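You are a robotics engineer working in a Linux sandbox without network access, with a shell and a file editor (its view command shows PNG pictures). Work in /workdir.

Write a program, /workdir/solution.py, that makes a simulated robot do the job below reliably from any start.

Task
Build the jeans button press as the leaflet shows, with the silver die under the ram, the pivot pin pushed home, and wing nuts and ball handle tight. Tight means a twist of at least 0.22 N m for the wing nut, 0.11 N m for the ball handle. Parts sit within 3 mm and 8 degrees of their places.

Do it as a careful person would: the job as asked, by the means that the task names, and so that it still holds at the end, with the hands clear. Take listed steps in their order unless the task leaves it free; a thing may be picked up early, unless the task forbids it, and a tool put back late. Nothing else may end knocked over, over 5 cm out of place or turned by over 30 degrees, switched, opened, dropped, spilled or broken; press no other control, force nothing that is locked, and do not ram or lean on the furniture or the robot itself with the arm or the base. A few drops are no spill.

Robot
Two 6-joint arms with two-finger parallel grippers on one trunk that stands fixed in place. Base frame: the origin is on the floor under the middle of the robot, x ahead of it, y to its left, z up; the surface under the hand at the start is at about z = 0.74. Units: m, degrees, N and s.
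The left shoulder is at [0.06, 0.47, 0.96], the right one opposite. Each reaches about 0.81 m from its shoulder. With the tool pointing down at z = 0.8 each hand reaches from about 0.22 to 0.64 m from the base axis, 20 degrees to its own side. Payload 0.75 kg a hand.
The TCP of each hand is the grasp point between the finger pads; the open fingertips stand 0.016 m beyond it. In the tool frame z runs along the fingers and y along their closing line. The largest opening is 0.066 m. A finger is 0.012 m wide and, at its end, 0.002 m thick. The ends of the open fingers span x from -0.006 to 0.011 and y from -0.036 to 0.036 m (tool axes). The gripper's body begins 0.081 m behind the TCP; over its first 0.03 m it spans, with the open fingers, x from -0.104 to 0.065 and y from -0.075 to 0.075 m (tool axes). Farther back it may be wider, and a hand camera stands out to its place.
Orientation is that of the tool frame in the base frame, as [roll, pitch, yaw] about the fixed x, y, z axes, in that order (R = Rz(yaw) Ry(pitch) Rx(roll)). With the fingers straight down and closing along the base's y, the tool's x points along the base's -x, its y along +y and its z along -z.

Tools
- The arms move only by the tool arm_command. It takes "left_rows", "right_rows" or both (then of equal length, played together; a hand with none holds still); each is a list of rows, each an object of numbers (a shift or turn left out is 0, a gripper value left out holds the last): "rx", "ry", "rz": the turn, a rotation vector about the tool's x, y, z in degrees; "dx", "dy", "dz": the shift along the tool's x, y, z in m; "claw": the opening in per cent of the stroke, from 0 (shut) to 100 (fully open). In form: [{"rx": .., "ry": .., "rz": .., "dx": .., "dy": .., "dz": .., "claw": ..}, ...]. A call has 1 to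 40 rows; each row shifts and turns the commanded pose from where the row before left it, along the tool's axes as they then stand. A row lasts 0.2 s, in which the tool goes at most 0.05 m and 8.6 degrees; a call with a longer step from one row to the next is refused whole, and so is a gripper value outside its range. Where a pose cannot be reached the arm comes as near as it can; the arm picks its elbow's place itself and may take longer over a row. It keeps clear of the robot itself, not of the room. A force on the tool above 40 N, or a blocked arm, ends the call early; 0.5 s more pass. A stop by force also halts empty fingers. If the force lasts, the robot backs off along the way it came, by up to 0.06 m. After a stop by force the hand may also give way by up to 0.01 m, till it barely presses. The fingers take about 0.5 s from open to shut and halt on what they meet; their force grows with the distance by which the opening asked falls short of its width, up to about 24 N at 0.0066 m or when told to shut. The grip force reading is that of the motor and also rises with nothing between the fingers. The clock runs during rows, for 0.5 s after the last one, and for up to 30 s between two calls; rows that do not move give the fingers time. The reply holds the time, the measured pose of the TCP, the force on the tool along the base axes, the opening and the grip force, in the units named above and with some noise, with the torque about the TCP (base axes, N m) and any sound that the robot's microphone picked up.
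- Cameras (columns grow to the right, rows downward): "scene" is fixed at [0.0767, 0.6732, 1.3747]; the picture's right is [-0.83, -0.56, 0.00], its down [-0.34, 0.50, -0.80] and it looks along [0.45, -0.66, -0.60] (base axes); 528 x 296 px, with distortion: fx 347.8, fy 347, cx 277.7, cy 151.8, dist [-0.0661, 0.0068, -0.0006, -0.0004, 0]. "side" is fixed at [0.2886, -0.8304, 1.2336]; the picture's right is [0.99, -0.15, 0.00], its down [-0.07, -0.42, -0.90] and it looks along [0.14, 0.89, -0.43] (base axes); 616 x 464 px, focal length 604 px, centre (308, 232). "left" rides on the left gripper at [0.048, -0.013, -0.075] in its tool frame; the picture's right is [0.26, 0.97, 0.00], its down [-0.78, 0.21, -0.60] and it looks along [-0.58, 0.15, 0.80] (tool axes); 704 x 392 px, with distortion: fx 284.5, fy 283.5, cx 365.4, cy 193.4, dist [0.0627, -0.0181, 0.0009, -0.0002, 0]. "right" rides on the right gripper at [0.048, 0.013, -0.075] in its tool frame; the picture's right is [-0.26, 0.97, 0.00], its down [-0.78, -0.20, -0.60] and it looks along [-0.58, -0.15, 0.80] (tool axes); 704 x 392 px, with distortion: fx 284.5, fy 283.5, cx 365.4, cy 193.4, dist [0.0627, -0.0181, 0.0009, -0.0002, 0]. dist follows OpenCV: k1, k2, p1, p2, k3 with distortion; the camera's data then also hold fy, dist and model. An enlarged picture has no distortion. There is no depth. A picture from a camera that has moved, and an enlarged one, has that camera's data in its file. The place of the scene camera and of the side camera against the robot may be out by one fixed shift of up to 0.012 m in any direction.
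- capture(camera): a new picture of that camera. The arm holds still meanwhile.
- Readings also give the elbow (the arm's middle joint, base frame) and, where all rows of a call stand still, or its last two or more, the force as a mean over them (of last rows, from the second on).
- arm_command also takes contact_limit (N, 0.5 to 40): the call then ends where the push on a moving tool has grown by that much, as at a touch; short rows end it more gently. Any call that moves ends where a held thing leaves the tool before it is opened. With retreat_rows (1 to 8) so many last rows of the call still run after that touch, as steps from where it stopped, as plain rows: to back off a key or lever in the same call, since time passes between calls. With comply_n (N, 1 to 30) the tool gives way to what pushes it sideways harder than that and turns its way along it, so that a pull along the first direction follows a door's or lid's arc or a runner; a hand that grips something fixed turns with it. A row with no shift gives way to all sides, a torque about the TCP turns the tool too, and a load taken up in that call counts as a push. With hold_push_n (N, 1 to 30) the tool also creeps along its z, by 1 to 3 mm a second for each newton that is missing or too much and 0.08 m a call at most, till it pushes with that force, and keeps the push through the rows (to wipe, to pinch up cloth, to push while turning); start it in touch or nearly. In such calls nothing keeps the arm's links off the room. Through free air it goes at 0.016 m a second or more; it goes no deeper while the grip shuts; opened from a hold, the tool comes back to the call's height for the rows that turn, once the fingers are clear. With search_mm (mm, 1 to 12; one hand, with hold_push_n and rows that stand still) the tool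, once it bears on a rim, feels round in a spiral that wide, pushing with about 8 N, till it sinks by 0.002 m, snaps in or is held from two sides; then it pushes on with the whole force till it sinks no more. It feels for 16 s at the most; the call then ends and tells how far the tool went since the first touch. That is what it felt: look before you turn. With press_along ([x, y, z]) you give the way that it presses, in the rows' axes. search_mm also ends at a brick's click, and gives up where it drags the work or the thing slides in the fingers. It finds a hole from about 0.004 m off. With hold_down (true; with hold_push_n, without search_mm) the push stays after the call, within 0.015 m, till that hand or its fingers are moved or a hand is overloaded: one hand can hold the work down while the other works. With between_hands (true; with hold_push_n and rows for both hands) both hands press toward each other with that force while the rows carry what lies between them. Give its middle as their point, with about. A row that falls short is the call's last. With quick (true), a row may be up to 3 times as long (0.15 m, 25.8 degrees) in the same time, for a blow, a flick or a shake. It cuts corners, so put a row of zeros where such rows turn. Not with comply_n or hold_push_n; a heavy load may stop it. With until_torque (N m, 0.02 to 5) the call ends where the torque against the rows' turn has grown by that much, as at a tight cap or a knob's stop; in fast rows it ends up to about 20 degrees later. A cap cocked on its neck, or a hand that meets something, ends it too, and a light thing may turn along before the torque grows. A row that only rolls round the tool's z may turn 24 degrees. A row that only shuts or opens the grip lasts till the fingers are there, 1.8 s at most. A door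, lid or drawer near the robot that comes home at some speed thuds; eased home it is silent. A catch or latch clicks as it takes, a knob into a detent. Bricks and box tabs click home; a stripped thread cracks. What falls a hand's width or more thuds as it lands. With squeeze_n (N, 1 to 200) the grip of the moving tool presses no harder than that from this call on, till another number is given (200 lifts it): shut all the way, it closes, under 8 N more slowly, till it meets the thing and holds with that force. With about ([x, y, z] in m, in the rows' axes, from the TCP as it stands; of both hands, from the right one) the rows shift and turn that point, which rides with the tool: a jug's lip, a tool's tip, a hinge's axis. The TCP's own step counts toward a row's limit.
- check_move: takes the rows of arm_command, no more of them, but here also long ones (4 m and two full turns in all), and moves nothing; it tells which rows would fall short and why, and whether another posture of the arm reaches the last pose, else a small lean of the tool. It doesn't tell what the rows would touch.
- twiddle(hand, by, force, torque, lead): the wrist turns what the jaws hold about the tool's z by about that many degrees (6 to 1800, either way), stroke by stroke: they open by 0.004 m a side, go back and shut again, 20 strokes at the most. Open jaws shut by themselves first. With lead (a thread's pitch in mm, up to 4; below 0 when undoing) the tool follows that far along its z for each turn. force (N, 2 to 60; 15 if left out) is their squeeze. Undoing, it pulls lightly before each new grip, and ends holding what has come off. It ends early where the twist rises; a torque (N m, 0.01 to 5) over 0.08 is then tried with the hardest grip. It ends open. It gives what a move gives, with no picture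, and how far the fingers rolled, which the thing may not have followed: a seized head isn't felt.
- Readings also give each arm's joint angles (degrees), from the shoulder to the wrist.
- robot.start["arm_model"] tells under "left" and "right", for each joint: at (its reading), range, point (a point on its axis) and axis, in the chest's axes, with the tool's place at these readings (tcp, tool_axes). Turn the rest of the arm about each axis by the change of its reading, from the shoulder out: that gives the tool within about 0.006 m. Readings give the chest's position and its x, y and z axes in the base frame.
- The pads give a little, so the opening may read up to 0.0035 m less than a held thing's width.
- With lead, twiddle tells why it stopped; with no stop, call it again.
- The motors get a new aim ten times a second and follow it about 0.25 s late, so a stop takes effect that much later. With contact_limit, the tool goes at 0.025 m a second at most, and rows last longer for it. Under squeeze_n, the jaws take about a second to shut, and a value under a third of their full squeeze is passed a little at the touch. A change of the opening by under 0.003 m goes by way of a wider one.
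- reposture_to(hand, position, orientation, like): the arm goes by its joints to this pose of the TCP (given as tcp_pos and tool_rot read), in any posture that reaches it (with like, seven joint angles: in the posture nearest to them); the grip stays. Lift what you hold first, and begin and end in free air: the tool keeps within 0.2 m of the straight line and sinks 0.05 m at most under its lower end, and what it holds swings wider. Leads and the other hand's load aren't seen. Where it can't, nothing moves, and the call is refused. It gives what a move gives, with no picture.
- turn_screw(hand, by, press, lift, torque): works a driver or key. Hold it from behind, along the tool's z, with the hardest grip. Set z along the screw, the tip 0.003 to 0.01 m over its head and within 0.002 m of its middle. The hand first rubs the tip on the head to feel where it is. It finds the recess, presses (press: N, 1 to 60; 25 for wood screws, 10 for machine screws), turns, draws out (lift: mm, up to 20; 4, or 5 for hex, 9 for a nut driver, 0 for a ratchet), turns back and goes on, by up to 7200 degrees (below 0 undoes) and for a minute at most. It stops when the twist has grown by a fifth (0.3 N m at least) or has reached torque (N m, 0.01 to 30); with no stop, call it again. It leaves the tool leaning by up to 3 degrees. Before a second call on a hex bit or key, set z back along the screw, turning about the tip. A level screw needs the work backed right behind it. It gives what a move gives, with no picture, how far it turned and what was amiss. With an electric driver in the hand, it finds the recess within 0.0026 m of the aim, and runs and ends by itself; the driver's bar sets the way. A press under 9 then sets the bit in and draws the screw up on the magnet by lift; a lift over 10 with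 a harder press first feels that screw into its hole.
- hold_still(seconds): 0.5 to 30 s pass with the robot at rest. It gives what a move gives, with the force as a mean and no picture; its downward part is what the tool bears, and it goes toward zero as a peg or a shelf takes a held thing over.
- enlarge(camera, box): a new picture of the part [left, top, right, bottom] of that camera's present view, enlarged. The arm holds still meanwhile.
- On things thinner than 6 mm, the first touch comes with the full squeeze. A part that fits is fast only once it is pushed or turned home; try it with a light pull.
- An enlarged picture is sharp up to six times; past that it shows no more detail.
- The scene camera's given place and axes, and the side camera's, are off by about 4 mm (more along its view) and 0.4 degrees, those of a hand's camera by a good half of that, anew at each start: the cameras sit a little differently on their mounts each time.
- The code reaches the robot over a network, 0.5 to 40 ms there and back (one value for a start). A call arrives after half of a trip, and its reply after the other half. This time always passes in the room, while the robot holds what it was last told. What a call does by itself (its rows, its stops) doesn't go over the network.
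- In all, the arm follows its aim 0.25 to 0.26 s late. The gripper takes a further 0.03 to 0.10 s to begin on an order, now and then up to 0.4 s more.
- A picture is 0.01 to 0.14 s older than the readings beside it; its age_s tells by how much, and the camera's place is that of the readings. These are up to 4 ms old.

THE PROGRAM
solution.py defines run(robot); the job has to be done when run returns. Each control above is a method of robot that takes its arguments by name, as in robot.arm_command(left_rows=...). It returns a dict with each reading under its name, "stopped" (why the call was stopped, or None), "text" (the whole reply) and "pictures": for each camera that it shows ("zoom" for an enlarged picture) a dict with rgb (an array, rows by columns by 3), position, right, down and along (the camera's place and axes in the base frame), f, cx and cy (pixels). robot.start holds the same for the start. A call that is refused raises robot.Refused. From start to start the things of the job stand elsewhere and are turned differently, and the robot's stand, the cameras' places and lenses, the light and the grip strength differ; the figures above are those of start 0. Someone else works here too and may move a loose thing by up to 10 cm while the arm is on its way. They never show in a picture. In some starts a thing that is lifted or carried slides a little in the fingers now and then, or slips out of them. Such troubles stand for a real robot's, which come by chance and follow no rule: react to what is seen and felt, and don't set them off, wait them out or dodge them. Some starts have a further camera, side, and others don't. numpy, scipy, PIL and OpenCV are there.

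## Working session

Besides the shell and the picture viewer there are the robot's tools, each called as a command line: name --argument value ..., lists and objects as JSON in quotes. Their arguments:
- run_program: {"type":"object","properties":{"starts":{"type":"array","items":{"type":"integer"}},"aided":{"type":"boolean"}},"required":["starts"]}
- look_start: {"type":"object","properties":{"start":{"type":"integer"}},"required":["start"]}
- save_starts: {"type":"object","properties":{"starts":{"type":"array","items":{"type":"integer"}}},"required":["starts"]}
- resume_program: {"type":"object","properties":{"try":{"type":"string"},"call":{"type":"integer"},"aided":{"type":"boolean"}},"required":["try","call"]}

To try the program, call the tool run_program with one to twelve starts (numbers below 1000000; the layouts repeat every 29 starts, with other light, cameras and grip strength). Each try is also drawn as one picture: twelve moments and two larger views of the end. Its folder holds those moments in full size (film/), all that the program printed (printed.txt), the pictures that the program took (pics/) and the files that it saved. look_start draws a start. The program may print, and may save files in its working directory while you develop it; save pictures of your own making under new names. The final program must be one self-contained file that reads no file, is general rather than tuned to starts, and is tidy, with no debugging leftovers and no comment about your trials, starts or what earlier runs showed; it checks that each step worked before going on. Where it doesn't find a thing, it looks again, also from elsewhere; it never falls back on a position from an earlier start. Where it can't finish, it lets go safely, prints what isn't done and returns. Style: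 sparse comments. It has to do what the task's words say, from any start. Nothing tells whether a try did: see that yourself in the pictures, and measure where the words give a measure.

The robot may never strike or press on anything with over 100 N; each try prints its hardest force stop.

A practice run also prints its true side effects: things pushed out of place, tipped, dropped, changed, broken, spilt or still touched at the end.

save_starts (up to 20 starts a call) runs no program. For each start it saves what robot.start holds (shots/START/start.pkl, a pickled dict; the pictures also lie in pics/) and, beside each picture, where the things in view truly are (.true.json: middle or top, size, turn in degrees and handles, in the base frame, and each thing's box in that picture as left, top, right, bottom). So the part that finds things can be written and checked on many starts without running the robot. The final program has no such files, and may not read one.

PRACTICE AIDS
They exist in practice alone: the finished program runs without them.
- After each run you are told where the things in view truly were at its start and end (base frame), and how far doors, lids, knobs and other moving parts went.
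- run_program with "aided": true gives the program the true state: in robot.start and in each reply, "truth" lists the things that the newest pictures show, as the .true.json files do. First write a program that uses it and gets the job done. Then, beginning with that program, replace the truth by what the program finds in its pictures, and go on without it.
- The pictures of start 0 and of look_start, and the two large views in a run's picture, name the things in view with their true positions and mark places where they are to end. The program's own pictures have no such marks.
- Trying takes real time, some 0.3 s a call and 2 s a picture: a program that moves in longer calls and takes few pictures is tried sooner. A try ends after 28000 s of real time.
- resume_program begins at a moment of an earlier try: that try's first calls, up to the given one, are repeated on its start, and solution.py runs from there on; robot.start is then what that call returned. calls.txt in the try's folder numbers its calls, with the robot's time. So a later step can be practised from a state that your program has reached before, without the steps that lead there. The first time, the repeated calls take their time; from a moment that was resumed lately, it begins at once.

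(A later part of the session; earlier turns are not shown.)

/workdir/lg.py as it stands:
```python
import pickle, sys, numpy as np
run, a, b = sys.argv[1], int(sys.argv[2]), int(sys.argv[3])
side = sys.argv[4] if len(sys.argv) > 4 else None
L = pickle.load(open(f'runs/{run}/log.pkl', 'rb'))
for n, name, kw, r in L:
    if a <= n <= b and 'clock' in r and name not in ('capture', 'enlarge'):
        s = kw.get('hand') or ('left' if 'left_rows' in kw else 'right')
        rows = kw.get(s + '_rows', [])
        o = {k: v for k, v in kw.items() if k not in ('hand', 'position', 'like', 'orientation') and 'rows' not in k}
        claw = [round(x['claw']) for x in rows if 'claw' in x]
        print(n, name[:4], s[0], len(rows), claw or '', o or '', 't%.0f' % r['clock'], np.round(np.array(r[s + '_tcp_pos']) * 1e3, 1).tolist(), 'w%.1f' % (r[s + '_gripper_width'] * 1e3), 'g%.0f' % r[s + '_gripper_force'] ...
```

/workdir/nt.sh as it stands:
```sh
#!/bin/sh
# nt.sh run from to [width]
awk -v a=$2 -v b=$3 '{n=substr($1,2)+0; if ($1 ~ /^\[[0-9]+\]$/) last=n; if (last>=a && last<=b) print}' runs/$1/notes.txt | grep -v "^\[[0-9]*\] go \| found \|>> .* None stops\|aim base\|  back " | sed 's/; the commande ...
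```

View /workdir/tmp/ov.png

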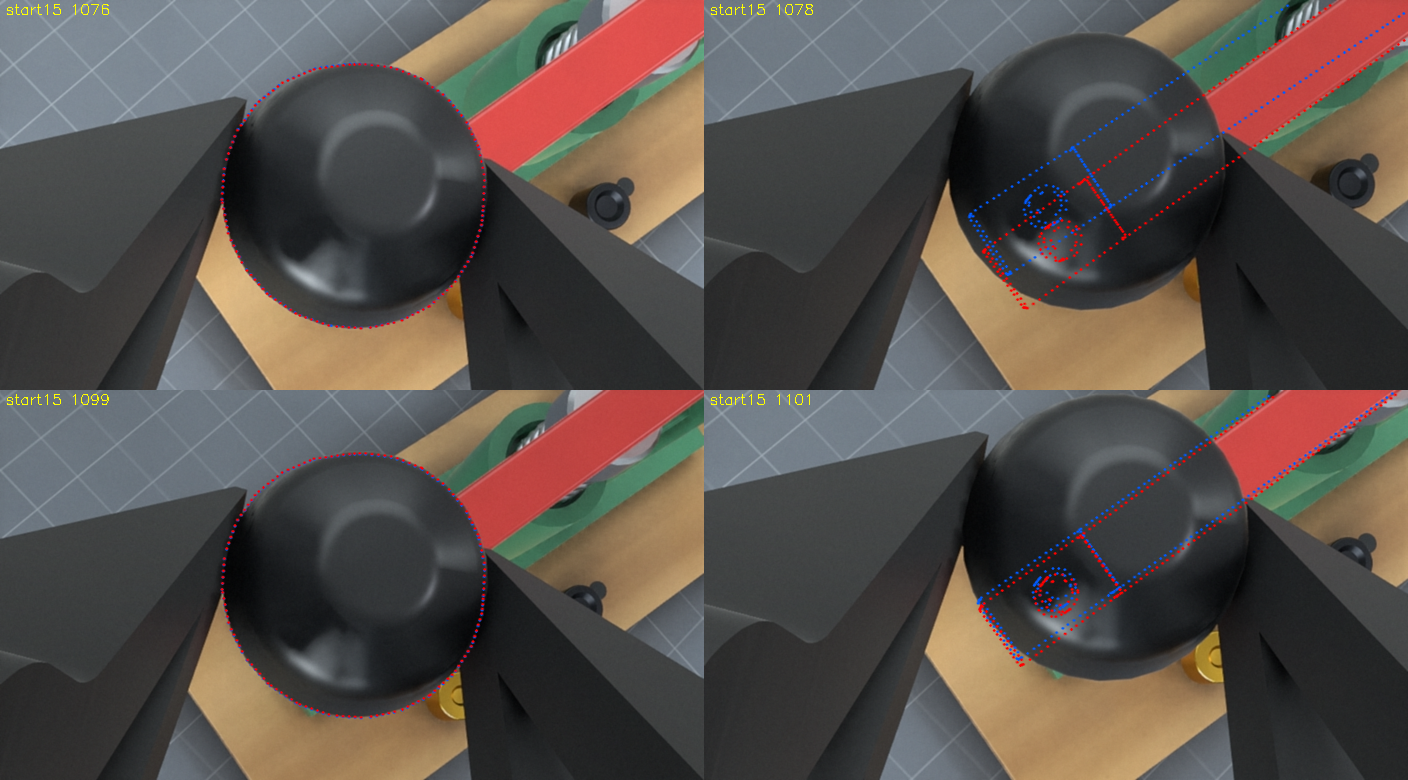

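```bash
cd /workdir && ./nt.sh 038_start10 250 580 230 | grep -v "aim \[\|gauge\|aim base" | head -75
```

```text
[271] probe 5.2/9.2T 1.4/7.6T 1.1/8.1T 1.3/7.4T 0.7/7.8 1.8/6.1T 1.7/5.0T 1.4/3.6T 0.8/2.9T 1.1/3.7T 0.7/4.1T 1.2/4.5T 1.0/2.7T 0.3/2.4 1.8/-0.4 1.6/-0.5 1.3/-0.9 0.7/-3.0 met [-0.7 -1.3 0. ] turn [ 1.7 -1. -1.5]
[272] press 0.7/0.6 0.5/-1.5 turn [ 1.7 -1. -1.5]
[274] let go [-0.4 0.4 0.6] 38
[276] fit washer [ 0.5 -0.9 1.4] [0. 0.1 0.2] 0.977 244 1
[276] TRUE washer [-85. 0. 11.] yaw 170 tilt 0 | base [479. 30. 765.] -90
[276] TRUE washer [85. 0. 11.] yaw -2 tilt 0 | base [479. 30. 765.] -90
[276] checkpoint 2in
[276] checkpoint 2
[276] ===== wing nut clock 499
[276] plan wing nut left ((0, 0, 12.5), (1, 0, 0)) 20 1 0.155 True
[280] fit wing nut [ 0.8 -0. -0.1] [-0. 0.2 0. ] 0.731 235 1
[285] width 32.8 of 33.6 off [ 0.9 -0.2 0.8]
[307] probe 3.2/8.1T 0.6/9.3 0.9/8.7 1.6/7.6T 0.2/5.9 0.3/5.2 0.3/3.2 0.4/1.9 0.5/0.3 0.6/-0.0 0.6/-0.0 0.8/-0.1W 0.3/-0.0W 0.9/-0.1W 0.5/-0.9 met [ 0.3 -0.6 0. ] turn [ 0.1 -1. -1.1]
[307] start thread 84
[309] pull 3.63
[323] probe 6.8/3.1T 3.1/1.8T 2.8/1.9T 1.6/1.8T 0.2/1.7 1.6/-3.2 met [ 0.4 -0.4 -0. ] turn [-0.3 -0.4 0.2]
[323] start thread 84
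[325] pull 6.54
[358] probe 4.1/2.0T 2.8/3.0T 3.4/3.1T 3.3/3.5T 3.2/4.1T 1.0/4.8T 0.7/5.1T 0.2/5.5 0.6/2.3T 0.6/1.8 0.6/1.8 0.6/1.7T 0.6/1.7 0.6/1.7W 0.6/1.9T 0.6/1.9T 0.6/1.9T 0.5/1.8W 0.5/1.6W 0.6/1.6W 0.7/1.8T 0.7/1.8T 0.7/1.8W 0.6/1.5W 0.7/1.
[358] start thread 84
[360] pull 4.55
[362] >> arm_command stopped in row 6 (left hand): the arm was blocked
[362] SETBACK stopped in row 6 (left hand): the arm was blocked
[366] >> arm_command stopped in row 7 (left hand): the held thing left the tool
[366] SETBACK stopped in row 7 (left hand): the held thing left the tool
[377] seek 0 4 missing ['wing nut'] doubtful [] 4
[389] seek 1 12 missing ['wing nut'] doubtful [] 4
[404] seek 2 20 missing ['wing nut'] doubtful [] 4
[463] seek 3 62 missing ['wing nut'] doubtful [] 4
[523] seek 4 104 missing ['wing nut'] doubtful [] 4
[575] OVERTIME
[575] FAILED mount
[576] checkpoint 3
[576] ===== wing nut clock 1022
[576] plan wing nut right ((0, 0, 12.5), (1, 0, 0)) 30 1 1.21 True
[580] fit wing nut [0.1 0.2 0.5] [-0.1 0. 0. ] 0.683 235 1
```

```bash
cd /workdir && python lg.py 038_start10 302 368 | grep -v "^3[3-5][0-9] repo" | cut -c1-170; ./nt.sh 038_start10 307 366 200 | grep "gauge"; python - <<'EOF'
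import pickle, numpy as np
L = pickle.load(open('/workdir/runs/038_start10/log.pkl', 'rb'))
for n,name,kw,r in L[286:380]:
    if r.get('truth') and r.get('pictures'):
        print(n, [(np.round(np.array(t['centre'])*1e3).astype(int).tolist(), t['yaw'], t.get('tilt')) for t in r['truth'] if t['name'] in ('wing nut','press base') and t['centre'][1] > -0.03])
EOF
grep -H "pull" runs/038*/notes.txt | awk '{print $1,$3}' | cut -c10- | tr '\n' ' '
```

```text
302 repo l 0   t537 [494.3, 120.5, 811.2] w32.8 g33 F [-4, 1, 3] T [-0.03, -0.13, 0.0] 
303 repo l 0   t538 [494.3, 120.5, 811.2] w32.8 g33 F [-2, 3, 5] T [0.0, -0.03, 0.01] 
304 repo l 0   t538 [494.4, 120.4, 811.2] w32.8 g33 F [-3, 3, 5] T [-0.01, 0.02, -0.04] 
305 repo l 0   t539 [494.5, 120.8, 811.4] w32.8 g33 F [-1, 0, 2] T [-0.11, -0.17, 0.0] 
306 repo l 0   t540 [494.8, 120.3, 811.3] w32.8 g33 F [-3, 4, 7] T [0.01, 0.16, -0.04] 
307 repo l 0   t541 [494.4, 120.7, 810.5] w32.8 g33 F [-1, -1, 5] T [0.17, -0.33, 0.0] 
308 arm_ l 30   t548 [500.9, 115.4, 814.0] w32.8 g33 F [-9, 6, 2] T [-0.05, -0.13, 0.08] 
309 arm_ l 5   t550 [501.0, 115.2, 817.6] w32.8 g33 F [8, -7, -7] T [-0.03, -0.12, 0.05] 
310 arm_ l 6   t552 [499.2, 116.1, 827.5] w32.8 g34 F [-2, -2, -10] T [0.14, 0.03, 0.07] 
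311 arm_ l 40   t560 [495.3, 121.6, 815.1] w32.8 g33 F [8, -4, -8] T [0.06, 0.1, -0.05] 
312 arm_ l 40   t569 [489.8, 123.5, 816.1] w32.8 g32 F [3, -2, -9] T [-0.04, 0.07, -0.03] 
313 arm_ l 6   t571 [489.2, 123.6, 816.5] w32.8 g33 F [4, -3, -8] T [-0.02, 0.14, -0.08] 
317 arm_ l 6   t574 [484.7, 122.8, 825.1] w32.8 g33 F [2, -4, -10] T [0.06, -0.24, 0.02] 
318 arm_ l 4   t576 [484.0, 124.8, 819.5] w32.8 g33 F [-3, 0, -5] T [-0.04, 0.21, -0.03] 
319 repo l 0   t577 [493.1, 124.3, 817.8] w32.8 g33 F [-5, 3, -4] T [0.02, 0.29, -0.07] 
320 repo l 0   t578 [492.9, 124.2, 818.0] w32.8 g33 F [0, 1, -6] T [0.02, -0.23, 0.07] 
321 repo l 0   t579 [488.8, 123.5, 818.2] w32.8 g33 F [-4, 1, -6] T [0.01, -0.29, 0.08] 
322 repo l 0   t580 [490.3, 123.7, 818.0] w32.8 g33 F [-2, 0, -5] T [0.19, -0.01, -0.01] 
323 repo l 0   t580 [490.6, 125.2, 813.1] w32.8 g33 F [-5, 2, -4] T [-0.1, 0.18, -0.04] 
324 arm_ l 30   t587 [500.0, 120.4, 816.6] w32.8 g32 F [-8, 6, -2] T [-0.33, -0.22, 0.11] 
325 arm_ l 5   t589 [502.4, 119.0, 823.1] w32.8 g33 F [4, -3, -9] T [0.05, 0.0, 0.03] 
326 arm_ l 6   t591 [500.9, 117.7, 830.4] w32.8 g33 F [9, -8, -11] T [-0.07, -0.12, 0.09] 
327 arm_ l 40   t600 [496.8, 124.3, 817.8] w32.8 g33 F [12, -7, -10] T [0.01, 0.18, 0.0] 
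328 arm_ l 40   t609 [490.5, 127.0, 815.5] w32.8 g33 F [11, -8, -9] T [-0.02, 0.13, -0.08] 
329 arm_ l 6   t610 [488.8, 127.2, 815.3] w32.8 g33 F [7, -5, -10] T [-0.14, 0.1, -0.01] 
333 arm_ l 6   t613 [484.0, 128.6, 815.9] w32.8 g32 F [5, -6, -13] T [0.04, -0.26, 0.08] 
334 arm_ l 5   t615 [486.3, 130.2, 816.2] w32.8 g33 F [6, -8, -11] T [0.17, -0.02, -0.04] 
359 arm_ l 30   t644 [494.2, 122.5, 818.9] w32.8 g33 F [-10, 9, -1] T [-0.32, -0.2, 0.1] 
360 arm_ l 6   t646 [493.3, 121.7, 823.5] w32.8 g33 F [7, -5, -10] T [0.02, -0.16, 0.1] 
361 arm_ l 6   t648 [490.5, 120.3, 832.7] w32.8 g33 F [8, -8, -12] T [0.08, 0.01, 0.1] 
362 arm_ l 40   t650 [491.8, 123.6, 820.9] w32.8 g33 F [5, -2, 2] T [0.01, 0.07, -0.03] stopped in row 6 (left hand): the arm was blocked; the commanded pose 
363 repo l 0   t651 [491.8, 123.6, 821.2] w32.8 g33 F [-2, 1, -7] T [0.03, -0.11, 0.03] 
364 arm_ l 1 [0] {'squeeze_n': 200} t652 [492.0, 123.5, 821.6] w32.8 g32 F [-3, 1, -8] T [0.03, -0.08, -0.01] 
365 arm_ l 3   t654 [490.4, 123.9, 822.4] w32.8 g33 F [16, -10, -11] T [0.05, 0.07, -0.02] 
366 arm_ l 25   t658 [503.9, 129.3, 870.3] w0.0 g25 F [1, 0, 2] T [0.04, 0.12, -0.05] stopped in row 7 (left hand): the held thing left the tool; the comman
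367 repo l 0   t659 [505.5, 128.3, 875.6] w0.0 g25 F [1, 0, -2] T [-0.05, -0.12, 0.01] 
368 arm_ l 1 [0] {'squeeze_n': 200} t660 [506.1, 128.0, 879.7] w0.0 g25 F [0, 0, -1] T [-0.04, -0.14, 0.04] 
[314] gauge wing nut [-0.7 -0.2 0.7] [ 0.8 0.3 -0.1] 0.67 3
[330] gauge wing nut [-0.2 -0.2 1.5] [ 0.6 2.2 -0. ] 0.629 3
287 [([295, 223, 785], 168.0, 0), ([479, 30, 765], -90.0, 0)]
289 [([490, 114, 805], -150.0, 1), ([479, 30, 765], -90.0, 0)]
290 [([490, 113, 805], -150.0, 1), ([479, 30, 765], -90.0, 0)]
291 [([490, 113, 805], -150.0, 1), ([479, 30, 765], -90.0, 0)]
314 [([487, 114, 798], -150.0, 1), ([477, 34, 768], -88.0, 1)]
315 [([487, 114, 798], -150.0, 1), ([477, 34, 768], -88.0, 1)]
316 [([487, 114, 798], -150.0, 1), ([477, 34, 768], -88.0, 1)]
330 [([487, 118, 793], -150.0, 0), ([476, 38, 766], -88.0, 0)]
331 [([487, 118, 794], -150.0, 0), ([476, 38, 766], -88.0, 0)]
332 [([487, 118, 794], -150.0, 0), ([476, 38, 766], -88.0, 0)]
373 [([489, 127, 793], 125.0, 0), ([478, 47, 765], -89.0, 0)]
374 [([489, 127, 793], 125.0, 0), ([478, 47, 765], -89.0, 0)]
376 [([489, 127, 793], 125.0, 0), ([478, 47, 765], -89.0, 0)]
377 [([489, 127, 793], 125.0, 0), ([478, 47, 765], -89.0, 0)]
379 [([489, 127, 793], 125.0, 0), ([478, 47, 765], -89.0, 0)]
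start10/notes.txt:[309] 3.63 start10/notes.txt:[325] 6.54 start10/notes.txt:[360] 4.55 start10/notes.txt:[619] 0.244 start15/notes.txt:[313] 1.2 start15/notes.txt:[1094] 9.73 start15/notes.txt:[1115] 9.92 start15/notes.txt:[1142] 11.9 start15/notes.txt:[1167] 5.92 start15/notes.txt:[1189] 7.52 start15/notes.txt:[1211] 8.2 start15/notes.txt:[1233] 7.52 start7/notes.txt:[261] 0.895 start7/notes.txt:[518] 0.196 start7/notes.txt:[1095] 3.69 start7/notes.txt:[1125] 3.9 
```

```bash
cd /workdir && for s in 0 1 3 6 12; do echo "-- $s"; grep -h "orbit\|twists\|=====" runs/034_start$s/notes.txt | cut -c1-190 | grep -B1 -A0 "twists.* 0\.[2-6]" | grep -v "^--"; done; grep -n "def screw\|def tighten\|def enter\|def grip" src_036/job_old.py
```

```text
-- 0
[356]   twists -0.04 0.00 0.04 0.04 0.04 0.05 0.05 0.04 0.05 0.04 0.03
[493]   twists 0.11 0.15 0.22 0.19 0.17 0.22 0.30 0.30 0.30 0.37 0.35 0.38 0.36 0.28 0.27 0.17 0.19 0.23 0.26 0.18 0.18 0.14 0.12
[503]   twists 0.40 0.40 0.50 0.51
[1102] orbit left 30 -1 156 0.721
[1235]   twists 0.51 0.47
-- 1
[1291] orbit left 45 -1 108 1.3
[1472]   twists 0.49 0.53
-- 3
[230] orbit left 24 -1 144 0.298
[415]   twists 0.06 0.07 0.07 0.26 0.45 0.44 0.45 0.48
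-- 6
[382]   twists 0.04 -0.06 -0.02 0.08 0.07 -0.01 0.08 0.08 0.06 -0.00 0.02
[432]   twists 0.11 0.13 0.17 0.16 0.20 0.16 0.15 0.18 0.33 0.46 0.50
-- 12
[383] orbit left 24 -1 150 1.01
[521]   twists 0.24 0.28 0.24 0.20 0.20 0.20 0.21 0.17 0.08
358:    def enter(self, part, seat, orbit, spin):
394:    def screw(self, part, seat):
447:    def tighten(self, orbit, S, spin, goal):
```

```bash
cd /workdir && for s in 7 15 10; do echo "-- $s"; grep -h "  fork\|twists\|  stroke\|TRUE wing\|watch: off" runs/038_start$s/notes.txt | awk '{n=substr($1,2)+0; if (n<830) print}' | sed 's/  */ /g; s/width [0-9.]* [0-9.]* //; s/tilt 0 //' | grep -B3 -A2 "twists.* 0\.[2-6]\| fork" | grep -v "^--" | cut -c1-200; done | head -120
```

```text
-- 7
[266] TRUE wing nut [-84.6 -0.2 27. ] yaw 29 | base [430. 81. 765.] -88
[266] fork left 18 90 -130 1.28
[271] watch: off [ 0.1 -0.4 5.8]
[280] stroke 0 from 124 by 106 twist 0.01 miss [-1.3 -2.9 0.7]
[379] watch: off [-0.1 -0.5 0.5]
[379] TRUE wing nut [-85.8 -0.6 21. ] yaw 135 | base [430. 80. 765.] -89
[383] stroke 13 from 17.8 by 86.9 twist -0.03 miss [-3.8 0.2 -4.2]
[409] twists 0.00 0.11 0.07 0.14 0.21 0.17 0.13 0.23 0.20 0.17 0.11 0.11 0.16 0.09 0.20 0.21 0.20 0.23 0.27 0.27 0.27 0.23 0.11 0.12 0.06 width 19 miss [ 2. 14.9 -5.5]
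[415] watch: off [ 0.1 -0.5 0. ]
[415] TRUE wing nut [-84.6 0.8 21. ] yaw 81 | base [429. 83. 765.] -88
[452] TRUE wing nut [-85.2 -0.4 21. ] yaw 59 | base [424. 76. 765.] -91
[457] stroke 18 from 97 by 133 twist -0.01 miss [-0.4 -2.8 -1.2]
[463] stroke 19 from 13 by 217 twist 0.02 miss [ 0.2 -1.7 -1. ]
[468] fork left 21 120 -100 1.57
[523] TRUE wing nut [-85.4 0. 21. ] yaw 59 | base [431. 74. 765.] -95
[523] TRUE wing nut [85.2 -0.1 28. ] yaw 252 | base [431. 74. 765.] -95
[523] fork right 30 270 0 3.2
[529] watch: off [-0.1 -0.3 7.5]
[537] stroke 0 from 39.6 by 190 twist 0.09 miss [ 3.9 -0.5 -1.3]
[542] TRUE wing nut [-85.4 0. 21. ] yaw 59 | base [431. 74. 765.] -95
[542] TRUE wing nut [85.2 -0.1 27. ] yaw 92 | base [431. 74. 765.] -95
[545] stroke 1 far from 18.6 by 211 twist 0.15 miss [ 3.9 0.3 -0.5]
[545] twists width 21.6 miss [ 3.6 0.2 -0.6]
[551] watch: off [0. 0.1 5.4]
[551] TRUE wing nut [-85.4 0. 21. ] yaw 59 | base [431. 74. 765.] -95
[599] TRUE wing nut [-84.4 0.1 21. ] yaw 59 | base [431. 75. 765.] -95
[599] TRUE wing nut [85.1 0.9 24. ] yaw 83 | base [431. 75. 765.] -95
[602] stroke 8 far from 27.3 by 203 twist 0.16 miss [ 3.3 0.4 -0.6]
[602] twists width 21.6 miss [ 3. 0.3 -0.6]
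[608] watch: off [0.2 0.2 2.4]
[608] TRUE wing nut [-84.4 -0.9 21. ] yaw 59 | base [432. 75. 765.] -95
[608] TRUE wing nut [85.2 -0.1 24. ] yaw 271 | base [432. 75. 765.] -95
[612] stroke 9 far from 19.7 by 210 twist 0.18 miss [ 3.9 0.3 -0.7]
[612] twists width 21.3 miss [ 3.6 0.2 -0.7]
[618] watch: off [0.1 0.2 1.8]
[618] TRUE wing nut [-84.4 -0.9 21. ] yaw 59 | base [432. 75. 765.] -95
[642] TRUE wing nut [85.3 0.3 22. ] yaw -66 | base [434. 76. 765.] -94
[646] stroke 13 from 175 by 54.5 twist 0.10 miss [ 5.1 -0.5 -0.4]
[652] stroke 14 from 13 by 200 twist 0.01 miss [5.5 1. 1.6]
[657] twists 0.09 0.12 0.14 0.14 0.09 width 21.6 miss [ 5.2 -0.9 0.4]
[665] watch: off [ 0.1 0.1 -0.2]
[665] TRUE wing nut [-84.8 0.8 21. ] yaw 58 | base [435. 76. 765.] -93
[682] TRUE wing nut [-85.1 -0.6 21. ] yaw 59 | base [436. 78. 765.] -94
[682] TRUE wing nut [84.3 0.3 21. ] yaw 30 | base [436. 78. 765.] -94
[686] stroke 17 from 79.4 by 38.2 twist 0.21 miss [-1.5 2.2 0.9]
[688] twists 0.39 0.44 width 22.6 miss [-1. 1.8 0.5]
[696] watch: off [0. 0.3 0.3]
[696] TRUE wing nut [-84.8 -0.3 21. ] yaw 59 | base [432. 79. 765.] -96
-- 15
[318] TRUE wing nut [-86. 0. 27.] yaw 213 | base [478. 130. 765.] -90
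[318] fork left 18 105 -30 1.44
[323] watch: off [-0.8 0.1 5.4]
[332] stroke 0 from 42 by 188 twist 0.02 miss [-0.6 0.8 -1.4]
[446] watch: off [ 0.1 -0.5 0.4]
[446] TRUE wing nut [-85. -0.4 21. ] yaw -70 | base [495. 128. 765.] -99
[449] stroke 17 from 154 by 33.9 twist -0.01 miss [-4.9 -1.1 -3.1]
[460] twists -0.04 0.11 0.09 0.10 0.09 0.19 0.25 0.23 0.24 0.17 0.20 width 22.5 miss [-6.3 6.1 -7. ]
[467] watch: off [-0.5 0.1 1. ]
[467] TRUE wing nut [-85.2 0.3 21. ] yaw -71 | base [491. 128. 765.] -97
[470] stroke 18 from 153 by 76.9 twist 0.08 miss [-1.9 7.1 -4.7]
[480] stroke 19 from 13 by 217 twist 0.01 miss [ 2. 11.5 -4.8]
[485] fork left 18 75 -30 1.5
[490] watch: off [-0.9 0.2 0.2]
[499] stroke 0 from 153 by 77.1 twist 0.40 miss [-0.9 3.8 -3.6]
-- 10
[624] TRUE wing nut [-85. -1. 27.] yaw 214 | base [477. 46. 765.] -90
[624] TRUE wing nut [85. 0. 28.] yaw 235 | base [477. 46. 765.] -90
[624] fork right 30 270 -10 3.22
[630] watch: off [-0.1 -0.3 7.4]
[639] stroke 0 from 40.8 by 189 twist 0.13 miss [ 5.8 -1.6 -1.3]
[782] TRUE wing nut [-84.8 0.4 27. ] yaw 214 | base [479. 49. 765.] -89
[782] TRUE wing nut [85.2 0.4 21. ] yaw 53 | base [479. 49. 765.] -89
[787] stroke 15 from 40.5 by 117 twist 0.39 miss [ 0.4 1.4 -2.4]
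[789] twists 0.46 0.59 width 23.8 miss [ 0.2 0.9 -2.2]
[795] watch: off [-0.5 0.1 0.7]
[795] TRUE wing nut [-84.8 0.4 27. ] yaw 213 | base [479. 49. 765.] -89
```

```bash
cd /workdir && sed -n 355,470p src_036/job_old.py; ./nt.sh 034_start12 495 530 200 | head -30
```

```text
        if path:
            arm.drive(path, pace=0.014, free=False)

    def enter(self, part, seat, orbit, spin):
        """Brings the open fingers round a part that is on its stud."""
        arm = orbit.hold.arm
        self.use(arm)
        T = orbit.pose(self.axis(part, seat), spin)
        self.go(arm, arm.solve(shifted(T, -T[:3, 2] * 0.035), orbit.joints(self.axis(part, seat), spin))[0])
        arm.jaws(SPREAD)
        self.aim(arm, self.scene.base, part.centre)
        self.watch(arm, part, seat, 0.008 if part.kind == 'ball' else 0.005)
        self.reach(arm, orbit.pose(self.axis(part, seat), spin), 0.035)

    def leave(self, arm):
        arm.slide(shifted(arm.tool, -arm.tool[:3, 2] * 0.035), pace=0.012)

    def axis(self, part, seat):
        return pose(seat.P[:3, :3], part.T[:3, 3])

    def wings(self, part, seat):
        M = inv(seat.P) @ part.T
        return math.atan2(M[1, 0], M[0, 0]) if part.kind in SPINS else None

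    def watch(self, arm, part, seat, reach=0.005):
        """Measures a part on its stud."""
        start = part.T
        view = arm.zoom(apply(start, part.shape.corners), 0.012)
        blockers, prior = self.blockers(part, view.T[:3, 3], start), leeway((2, 2, 0.7), (0.4, 0.4, 12))
        fits = [fit_shape([view], part.shape, start, prior, reach, blockers)]
        if fits[0][1] < 0.62 and part.kind in SPINS:
            fits += [fit_shape([view], part.shape, start @ pose(rot_z(spin * DEG)), prior, reach, blockers) for spin in range(15, 180, 15)]
        T, share, count = max(fits, key=lambda fit: fit[1])
        note('  watch', (T[:3, 3] - start[:3, 3]) * 1e3, 'off', (T[:3, 3] - seat.P[:3, 3]) * 1e3, 'spin', math.degrees(rotvec(T[:3, :3] @ start[:3, :3].T)[2]), share, count, len(fits))
        stash(kind=part.kind, T0=start, T=T, views=[(view.T, view.n)])
        if share < 0.3:
            raise Setback('the %s is not on its stud' % part.kind)
        part.T = matched(pose(seat.P[:3, :3], T[:3, 3]), T)

    def screw(self, part, seat):
        """Runs a part down its stud stroke by stroke, and tightens it."""
        choices = orbits([self.space(arm, part) for arm in self.arms], part.kind, seat.P)
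        orbit, firm, idle = None, False, {arm: [0.08] for arm in self.arms}
        for count in range(80):
            before, (orbit, start) = orbit, best_stroke(choices, orbit, self.wings(part, seat), firm)
            arm = orbit.hold.arm
            if orbit is not before:
                if before:
                    self.leave(before.hold.arm)
                note('orbit', arm.side, orbit.hold.pitch / DEG, orbit.hold.flip, (orbit.high - orbit.low) / DEG, orbit.price)
                self.enter(part, seat, orbit, start)
                spin, start = start, max(orbit.stroke(self.wings(part, seat), firm)[0], orbit.low)
            last = self.axis(part, seat)
            arm.drive(orbit.way(last, spin, start), pace=0.03)
            self.watch(arm, part, seat)
            S = self.axis(part, seat)
            arm.settle(orbit.pose(S, start), 0.0013, tries=4)
            arm.jaws(0, 200 if firm or part.kind == 'ball' else 8)
            width = arm.width
            if not orbit.hold.width - 0.004 < width < 0.036:
                raise Setback('missed the ' + part.kind)
            friction = np.median(idle[arm][-7:])
            goal = friction + 1.7 * TIGHT[part.kind]
            if firm:
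                spin, twist = self.tighten(orbit, S, start, goal)
            else:
                spin, twist = self.run_down(orbit, S, start, (last - S)[:3, 3] * (1, 1, 0))
            note('  stroke', count, 'firm' if firm else '', 'from', (orbit.high - start) / DEG, 'by', (start - spin) / DEG, 'width', width * 1e3, arm.width * 1e3, 'twist %.2f' % twist,
                 '(%.2f)' % arm.torque[2], 'friction %.2f' % friction, 'miss', arm.miss(orbit.pose(S, spin), (0.003, 0, 0.012))[0] * 1e3, 'skew', (last - S)[:3, 3] * 1e3)
            arm.jaws(SPREAD)
            part.T = expected = part.T @ pose(rot_z(spin - start))
            self.watch(arm, part, seat)
            tell(part.kind)
            if firm and twist >= goal:
                return self.leave(arm)
            behind = (rotvec(part.T[:3, :3] @ expected[:3, :3].T)[2] + 1.2) % math.pi - 1.2 if part.kind in SPINS else 0
            firm = twist > friction + 0.11 or behind > 40 * DEG
            if not firm:
                idle[arm].append(twist)
        raise Setback('the %s does not get tight' % part.kind)

    def run_down(self, orbit, S, start, skew):
        """One quick stroke, at whose end the arm sees the axis shifted by skew; returns the spin and the twist at its end."""
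        arm = orbit.hold.arm
        try:
            arm.drive(orbit.way(S, start, orbit.low, skew), pace=0.02, free=False, until_torque=0.15)
        except Halted:
            arm.resync()
            M = inv(S) @ arm.tool @ orbit.hold.G
            return start + wrap(math.atan2(M[1, 0], M[0, 0]) - start + 1.5) - 1.5, 1.0
        return orbit.low, arm.twist

    def tighten(self, orbit, S, spin, goal):
        """One slow stroke that ends at the twist asked for, or where the fingers begin to slip off."""
        arm, twists, width = orbit.hold.arm, [0.0], 0.0
        while spin > orbit.low and len(twists) < (30 if max(twists[-3:]) > 0.16 else 12):
            before, spin = orbit.joints(S, spin), spin - 3 * DEG
            q = orbit.joints(S, spin)
            low, high = arm.band(q)
            arm._order(q + np.where(q > before, high, low))
            twists.append(arm.twist)
            width = max(width, arm.width)
            if min(twists[-2:]) >= goal or arm.width < width - 0.0007:
                break
        note('  twists', ' '.join('%.2f' % t for t in twists[1:]))
        return spin, min(twists[-2:])

    def push_home(self, pin, seat):
        """Squeezes the pin's head toward the far cheek of the fork, which puts no load on the press."""
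        frame = self.scene.frame
        short = np.clip((seat.P[:3, 3] - pin.T[:3, 3]) @ seat.way, 0, 0.012)
        arm, local, q = plan_pinch([self.space(arm, pin) for arm in self.arms], frame.T, short)
        self.use(arm)
        self.go(arm, q)
        arm.jaws(STROKE)
        self.aim(arm, frame, apply(frame.T, local[:3, 3]))
[495] watch [ 4.2 1. -0.5] off [ 3.9 -6.3 -1.7] spin 152 0.667 188 12
[495] TRUE wing nut [-85.8 -0.6 22. ] yaw 128 tilt 0 | base [477. 126. 765.] -89
[497] watch [-4.3 -1.5 -0.1] off [-0.5 -7.8 -1.8] spin 180 0.521 183 12
[502] >> arm_command stopped in row 13 (left hand): the torque grew by the amount asked
[503] stroke 11 from 0 by 145 width 13.8 15 twist 1.00 (0.15) friction 0.05 miss [-2.1 -0.8 1.1] skew [4.3 1.5 0.1]
[505] watch [ 5.8 1.2 -0.3] off [ 5.3 -6.6 -2.1] spin 158 0.639 194 12
[505] TRUE wing nut [-85.8 0.4 21. ] yaw -39 tilt 0 | base [478. 126. 765.] -89
[507] watch [-3.7 -1.4 -0.4] off [ 1.6 -8. -2.5] spin -179 0.573 186 12
[521] twists 0.24 0.28 0.24 0.20 0.20 0.20 0.21 0.17 0.08
[521] stroke 12 firm from 0 by 27 width 21.3 11 twist 0.08 (0.10) friction 0.05 miss [ 0.1 -4.9 2.2] skew [3.7 1.4 0.4]
[523] watch [ 4.7 -0.3 0.5] off [ 6.3 -8.3 -2. ] spin 20.1 0.6 201 12
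[523] TRUE wing nut [-85.2 -0.4 21. ] yaw -44 tilt 0 | base [481. 125. 765.] -91
[525] watch [-0.3 -0.9 -0.1] off [ 6. -9.3 -2.1] spin -0.322 0.525 197 12
[530] stroke 13 from 0 by 150 width 25.3 0 twist 0.17 (0.17) friction 0.05 miss [ -3.6 -13.3 0.4] skew [0.3 0.9 0.1]
```

```bash
cd /workdir && ./nt.sh 038_start6 75 330 900 | grep -v "aim \[" | head -40; grep -h "plan frame\|probe" runs/034_start6/notes.txt runs/034_start1/notes.txt | head -3 | cut -c1-400;  grep -h -A8 "plan frame" runs/034_start1/notes.txt | grep "plan\|probe\|press" | head -4 | cut -c1-400
```

```text
[89] seek 1 58 missing [] doubtful [] 0
[89] checkpoint survey
[89] stage? ball 3.24 3.24
[89] ===== frame clock 162
[89] plan frame right ((28, 0, 134), (1, 0, 0)) -40 1 6.97 False
[93] fit frame [-2.2 0.2 0. ] [0.2 0.2 0.9] 0.72 206 1
[98] width 27.7 of 27.4 off [-1.2 -0.1 1.1]
[100] gauge frame [-0.5 0.3 1.2] [-0.1 0.7 -0.6] 0.625 3
[102] gauge frame [ 0. 0. -0.] [ 0.1 -0.1 0.1] 0.685 3
[109] press 0.2/32.0 0.2/26.5 0.7/21.2 0.3/16.1 0.2/10.4 0.3/3.7 0.5/1.9 0.9/-0.6 turn [ 0.8 -0.5 0.6]
[111] let go [-0.4 1.7 -1.5] 51.4
[113] fit frame [-1. 2.6 -0.9] [-3.3 -0.1 -0.6] 0.353 204 7
[113] SETBACK the frame has not stayed as it was put down 
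[123] frame (0, 0) [array([51., 64.]), array([23., 36.])]
[123] seek 0 4 missing [] doubtful [] 0
[123] plan frame right ((28, 0, 134), (1, 0, 0)) 50 1 2.72 True
[126] fit frame [-0.1 -1.2 1.3] [0.3 0.2 0.2] 0.643 144 1
[133] width 27.7 of 27.4 off [0.2 0.4 0.2]
[135] gauge frame [0.8 0.1 0.5] [-0.1 0.5 0. ] 0.653 3
[138] gauge frame [-0.2 0.1 0.4] [ 0. 0.2 -0.1] 0.692 3
[177] probe 3.1/19.7T 0.9/19.0T 0.5/13.4 0.5/13.0 0.3/12.6 0.5/12.6 0.6/12.2 1.5/10.5T 0.1/10.7 0.9/10.6 0.9/10.3 0.7/9.5 0.7/9.1 0.9/8.6 1.8/2.4T 1.5/5.6T 0.8/5.7T 0.9/5.6T 0.9/5.4T 1.4/4.4T 0.4/8.5 0.7/7.6 1.6/7.4T 1.5/3.0T 2.5/0.5 3.3/0.1 3.3/0.1 3.2/0.1 3.4/0.1W 1.1/1.3W 0.9/1.4W 2.4/1.3W 0.5/2.4T 3.8/2.4T 0.9/3.2T 1.2/3.1W 1.3/2.2W 3.5/2.0 met [ 1.9 2.6 -0. ] turn [ 0.9 -0.1 -0.3]
[179] gauge frame [-0.1 -0. 0.1] [ 0.3 -0. 0.2] 0.669 3
[219] probe 3.7/19.1T 2.1/23.1 2.6/24.2 2.6/23.7T 0.7/21.9 0.9/20.2 0.9/19.2 0.9/18.8 0.7/16.2T 0.6/15.2T 1.8/19.0 2.0/18.8 2.0/18.1T 0.7/11.5T 0.9/10.2T 0.2/10.0T 1.3/14.7T 0.7/14.2T 1.0/13.9T 0.9/11.0T 1.1/10.8T 1.5/14.4T 1.7/14.1 0.6/13.4 0.7/13.2 1.6/13.1 1.5/12.4 1.1/8.2 1.4/6.7 1.6/5.4 1.9/3.8 2.8/2.1 3.0/1.9 1.9/2.2 2.1/2.1W 2.3/2.5W 2.7/2.7W 0.6/0.4W 1.3/-3.0 met [ 0.4 2.4 -0. ] turn [ 2.7 -1.2 0.3]
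[239] press 3.1/16.0 2.7/15.5 0.9/15.8 0.5/15.2 1.7/15.1 2.3/14.9 4.0/14.0 4.1/13.9 4.1/13.8 3.5/13.8 3.4/13.8 3.4/12.3 3.3/12.5 3.4/12.8 4.7/13.0 4.4/12.9 4.7/13.0 6.4/13.2 6.7/13.2 6.5/13.3 7.4/13.9 turn [ 0.3 -0.6 3.2]
[239] SETBACK the frame is stuck 
[243] >> arm_command stopped in row 5 (right hand): the arm was blocked
[243] SETBACK stopped in row 5 (right hand): the arm was blocked
[246] >> arm_command stopped in row 5 (right hand): the arm was blocked
[246] SETBACK stopped in row 5 (right hand): the arm was blocked
[249] >> arm_command stopped in row 5 (right hand): the arm was blocked
[249] SETBACK stopped in row 5 (right hand): the arm was blocked
[252] >> arm_command stopped in row 5 (right hand): the arm was blocked
[252] SETBACK stopped in row 5 (right hand): the arm was blocked
[255] >> arm_command stopped in row 5 (right hand): the arm was blocked
[255] SETBACK stopped in row 5 (right hand): the arm was blocked
[255] FAILED mount
[258] >> arm_command stopped in row 5 (right hand): the arm was blocked
[258] SETBACK stopped in row 5 (right hand): the arm was blocked
[261] >> arm_command stopped in row 5 (right hand): the arm was blocked
[265] >> arm_command stopped in row 5 (right hand): the arm was blocked
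[44] plan frame right ((28, 0, 134), (1, 0, 0)) -40 1 7.14 False
[69] plan frame right ((28, 0, 134), (1, 0, 0)) 50 1 2.71 True
[105]   probe 2.5/17.2T 1.5/13.9 2.0/12.8T 1.4/15.7 1.7/15.9 2.2/15.9T 2.6/15.7T 0.8/14.3 0.8/14.2 0.7/14.0 0.8/12.6 0.8/12.6 1.0/12.3 0.5/7.5 0.2/7.4 0.7/6.9 0.5/5.3 0.8/5.2T 1.2/1.1 0.1/0.3 0.5/0.2 0.5/-3.2 met [ 0.6  0.  -0. ] turn [ 1.1 -0.5  0. ]
[67] plan frame right ((28, 0, 134), (1, 0, 0)) 30 1 1.27 True
```

```bash
cd /workdir && cat > jl.py <<'EOF'
import pickle, sys, numpy as np
run, a, b, s = sys.argv[1], int(sys.argv[2]), int(sys.argv[3]), sys.argv[4]
L = pickle.load(open(f'runs/{run}/log.pkl', 'rb'))
np.set_printoptions(precision=1, suppress=True, linewidth=200)
for n, name, kw, r in L:
    if a <= n <= b and 'clock' in r and name not in ('capture', 'enlarge'):
        q = np.delete(r[s + '_joint angles'], 2)
        lead = np.delete(kw['like'], 2) - q if 'like' in kw else ''
        print(n, name[:4], q, lead, np.round(r[s + '_force']).astype(int).tolist(), (r['stopped'] or '')[:30])
EOF
python jl.py 038_start6 136 178 right; python jl.py 038_start6 238 244 right; sed -n 1,131p src/kin.py | grep -A45 "^class Chain"
```

```text
136 arm_ [ 30.3  37.8  68.8  -7.  121.9  -9.3]  [-5, -2, -7] 
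137 arm_ [  55.2   50.3   46.7  -46.    58.8 -105.6]  [1, 0, -5] 
141 repo [  55.2   50.3   46.9  -46.2   58.  -105.4] [ 0.1 -1.6 -0.2 -0.9 -0.4  0.7] [0, 0, -5] 
142 repo [  55.2   50.4   47.7  -46.3   57.7 -104.7] [ 0.1 -1.7 -0.7 -0.8 -0.1  0.4] [2, 2, -6] 
143 repo [  55.2   50.4   47.8  -46.3   57.7 -104.4] [ 0.1 -1.5 -0.8 -0.8 -0.1  0.1] [-1, -2, -5] 
144 repo [  55.2   50.4   47.8  -46.4   57.7 -104.3] [ 0.1 -1.4 -0.8 -0.7 -0.1  0. ] [-1, -1, -5] 
145 repo [  55.2   50.4   47.8  -46.5   57.6 -104.2] [ 0.1 -1.3 -0.8 -0.6 -0.  -0.1] [-1, -1, -5] 
146 repo [  55.2   50.5   47.8  -46.5   57.6 -104.2] [ 0.1 -1.3 -0.8 -0.6 -0.  -0.1] [0, -2, -5] 
147 repo [  55.2   50.5   47.9  -46.1   57.6 -104.8] [ 0.1 -1.3 -0.9 -1.  -0.   0.5] [-2, -3, -6] 
148 repo [  55.3   50.6   47.8  -46.6   57.6 -104.5] [ 0.  -1.3 -0.8 -1.  -0.   0.5] [-2, -3, -6] 
149 repo [  55.3   50.6   47.8  -46.8   57.6 -104.4] [ 0.  -1.2 -0.8 -0.8 -0.   0.4] [-3, -3, -6] 
150 repo [  55.3   50.7   47.8  -46.8   57.6 -104.4] [ 0.  -1.3 -0.8 -0.8 -0.   0.4] [-1, -3, -5] 
151 repo [  55.3   50.7   47.8  -46.8   57.6 -104.2] [ 0.  -1.2 -0.8 -0.8 -0.   0.2] [0, -1, -5] 
152 repo [  55.3   50.7   47.9  -46.8   57.6 -104.2] [ 0.  -1.1 -0.9 -0.8 -0.   0.2] [0, -1, -5] 
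153 repo [  55.3   50.8   47.9  -46.8   57.6 -104.1] [ 0.  -1.1 -0.9 -0.8 -0.   0.1] [-1, 0, -5] 
154 repo [  55.3   51.4   47.6  -46.8   58.  -104.4] [ 0.  -1.7 -0.6 -0.8 -0.4  0.4] [-5, -7, -7] 
155 repo [  55.3   51.4   47.1  -46.6   57.9 -104.7] [ 0.  -1.7 -1.2 -0.6 -0.3  0.2] [-4, -6, -7] 
156 repo [  55.3   51.4   46.9  -46.1   58.2 -105.1] [ 0.  -1.7 -1.  -0.8 -0.2  0.4] [-4, -7, -8] 
157 repo [  55.3   51.5   46.8  -46.1   58.2 -105.1] [ 0.  -1.8 -0.9 -0.8 -0.   0.2] [-1, -2, -6] 
158 repo [  55.3   51.5   46.8  -46.1   58.2 -105.1] [ 0.  -1.8 -0.9 -0.8  0.1  0.2] [-2, -2, -7] 
159 repo [  55.3   51.5   46.8  -46.    58.5 -105.5] [ 0.  -1.8 -0.9 -0.9 -0.2  0.5] [-4, -6, -7] 
160 repo [  55.3   51.8   45.5  -45.8   59.  -106. ] [ 0.  -1.6 -0.4 -1.1 -0.7  0.7] [-4, -5, -6] 
161 repo [  55.3   52.    45.5  -45.9   59.  -105.9] [ 0.  -1.6 -0.4 -1.  -0.7  0.6] [-3, -3, -6] 
162 repo [  55.3   52.    45.5  -46.    58.8 -105.7] [ 0.  -1.4 -0.4 -0.9 -0.5  0.4] [-1, -1, -6] 
163 repo [  55.3   52.2   45.9  -46.1   58.7 -105.4] [ 0.  -1.6 -0.4 -0.8 -0.4  0.4] [-3, -5, -6] 
164 repo [  55.3   52.3   46.2  -46.2   58.4 -104.5] [ 0.  -1.7 -0.3 -0.7 -0.1 -0.4] [1, 2, -2] 
165 repo [  55.3   52.3   46.4  -46.5   58.2 -104.1] [ 0.  -1.4 -0.5 -0.4  0.1 -0.8] [1, 0, 0] 
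166 repo [  55.3   52.3   46.4  -46.5   58.2 -104.1] [ 0.  -1.3 -0.5 -0.4  0.1 -0.8] [-2, -3, -1] 
167 repo [  55.3   52.3   46.4  -46.5   58.2 -104.1] [ 0.  -1.3 -0.5 -0.4  0.1 -0.8] [-2, -3, -2] 
168 repo [  55.3   52.3   46.4  -46.5   58.2 -104.1] [ 0.  -1.2 -0.5 -0.4  0.1 -0.8] [-2, -1, 0] 
169 repo [  55.8   52.3   46.3  -47.2   59.2 -103.9] [ 0.2 -1.2 -0.4 -0.9 -0.  -1. ] [-3, -4, -4] 
170 repo [  55.8   52.3   46.3  -47.3   59.3 -103.9] [-0.2 -1.3 -0.4 -1.3  0.3 -1. ] [-1, -1, -2] 
171 repo [  55.7   52.3   46.4  -47.4   58.5 -104.3] [-0.2 -1.3 -0.5 -0.5  0.  -0.6] [0, 1, -2] 
172 repo [  56.1   52.3   46.4  -48.2   59.2 -103.9] [ 0.3 -1.3 -0.5 -0.9  0.5 -1. ] [1, 1, -3] 
173 repo [  55.2   52.3   45.4  -45.5   59.5 -107. ] [-0.1 -1.3 -1.3 -0.7  0.2  0.4] [-4, -7, -6] 
174 repo [  55.2   52.5   45.1  -45.4   59.1 -106.6] [-0.1 -1.5 -1.  -0.8 -0.5  0.7] [-5, -6, -7] 
175 repo [  55.1   52.5   45.   -45.4   59.  -106.5] [-0.  -1.5 -0.9 -0.5 -0.4  0.2] [-4, -5, -7] 
176 repo [  55.1   52.6   45.   -45.4   59.2 -106.8] [-0.  -1.5 -0.9 -1.3  0.   0.5] [-5, -6, -7] 
177 repo [  55.4   52.7   44.9  -45.5   59.  -106.4] [ 0.2 -1.5 -0.8 -0.6 -0.3  0.1] [-2, -1, -6] 
178 arm_ [  55.4   52.5   42.   -44.2   61.  -108.8]  [0, -2, -8] 
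238 repo [  56.4   55.2   41.6  -46.1   62.4 -104.2] [-1.5 -0.1 -0.   1.1  1.3  2.5] [1, 8, 10] 
239 repo [  56.4   55.2   41.3  -45.6   62.9 -103.9] [-1.3 -0.2  0.3  0.6  0.8  2.8] [-2, 1, 5] 
240 repo [  56.4   55.2   41.2  -45.7   63.1 -104. ] [-0.  -4.  -0.4 -0.8 -0.4  0.5] [4, 8, -6] 
241 arm_ [  56.4   55.2   41.2  -45.6   63.1 -103.9]  [3, 3, -8] 
242 arm_ [  56.4   55.    38.5  -44.4   65.1 -106.4]  [-1, -2, -9] 
243 arm_ [  56.4   54.9   38.5  -43.9   65.3 -106.6]  [-2, -3, -5] stopped in row 5 (right hand):
244 repo [  56.4   55.    38.7  -43.8   65.1 -106.3] [ 0.  -4.  -0.8 -1.  -0.1  0.1] [4, 7, -7] 
class Chain:
    UPPER, FORE, HAND, CRANK = 0.3059, 0.300, 0.1997, 11.31 * DEG
    LOW = np.radians([-150, -95, 11.31, -172, -103, -173])
    HIGH = np.radians([150, 70, 170, 172, 124, 173])

    def __init__(self, shoulder):
        self.shoulder = np.asarray(shoulder, float)

    def frames(self, q):
        A = rot_z(q[0])
        elbow = self.shoulder + A @ rot_y(q[1] + self.CRANK)[:, 2] * self.UPPER
        F = A @ rot_y(q[1] + q[2])
        wrist = elbow + F[:, 2] * self.FORE
        G = F @ rot_z(q[3])
        R = G @ rot_y(q[4]) @ rot_z(q[5])
        axes = np.array([UP, A[:, 1], A[:, 1], F[:, 2], G[:, 1], R[:, 2]])
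        points = np.array([self.shoulder, self.shoulder, elbow, wrist, wrist, wrist])
        return pose(R, wrist + R[:, 2] * self.HAND), axes, points

    def fk(self, q):
        return self.frames(q)[0]

    def solve(self, T, near=None):
        """Elbow-up joint angles for one pose or many, and the wrist's distance from the shoulder."""
        w = T[..., :3, 3] - T[..., :3, 2] * self.HAND - self.shoulder
        stretch = np.linalg.norm(w, axis=-1)
        a, b, d = self.UPPER, self.FORE, np.clip(stretch, 0.1, 0.605)
        lean = np.arctan2(np.hypot(w[..., 0], w[..., 1]), w[..., 2])
        q0 = np.arctan2(w[..., 1], w[..., 0])
        q1 = lean - np.arccos((a * a + d * d - b * b) / (2 * a * d)) - self.CRANK
        q2 = np.pi - np.arccos((a * a + b * b - d * d) / (2 * a * b)) + self.CRANK
        c0, s0, c, s = (f(q)[..., None] for q in (q0, q1 + q2) for f in (np.cos, np.sin))
        out, side, up = c0 * T[..., 0, :3] + s0 * T[..., 1, :3], c0 * T[..., 1, :3] - s0 * T[..., 0, :3], T[..., 2, :3]
        under, along = c * out - s * up, s * out + c * up
        q3, q5 = np.arctan2(side[..., 2], under[..., 2]), np.arctan2(along[..., 1], -along[..., 0])
        q4 = np.arccos(np.clip(along[..., 2], -1, 1))
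        flip = np.abs(q3 * 0.75 if near is None else wrap(q3 - near[3])) > np.pi / 2
        return np.stack([q0, q1, q2, wrap(q3 + np.pi * flip), q4 * (1 - 2 * flip), wrap(q5 + np.pi * flip)], -1), stretch
```

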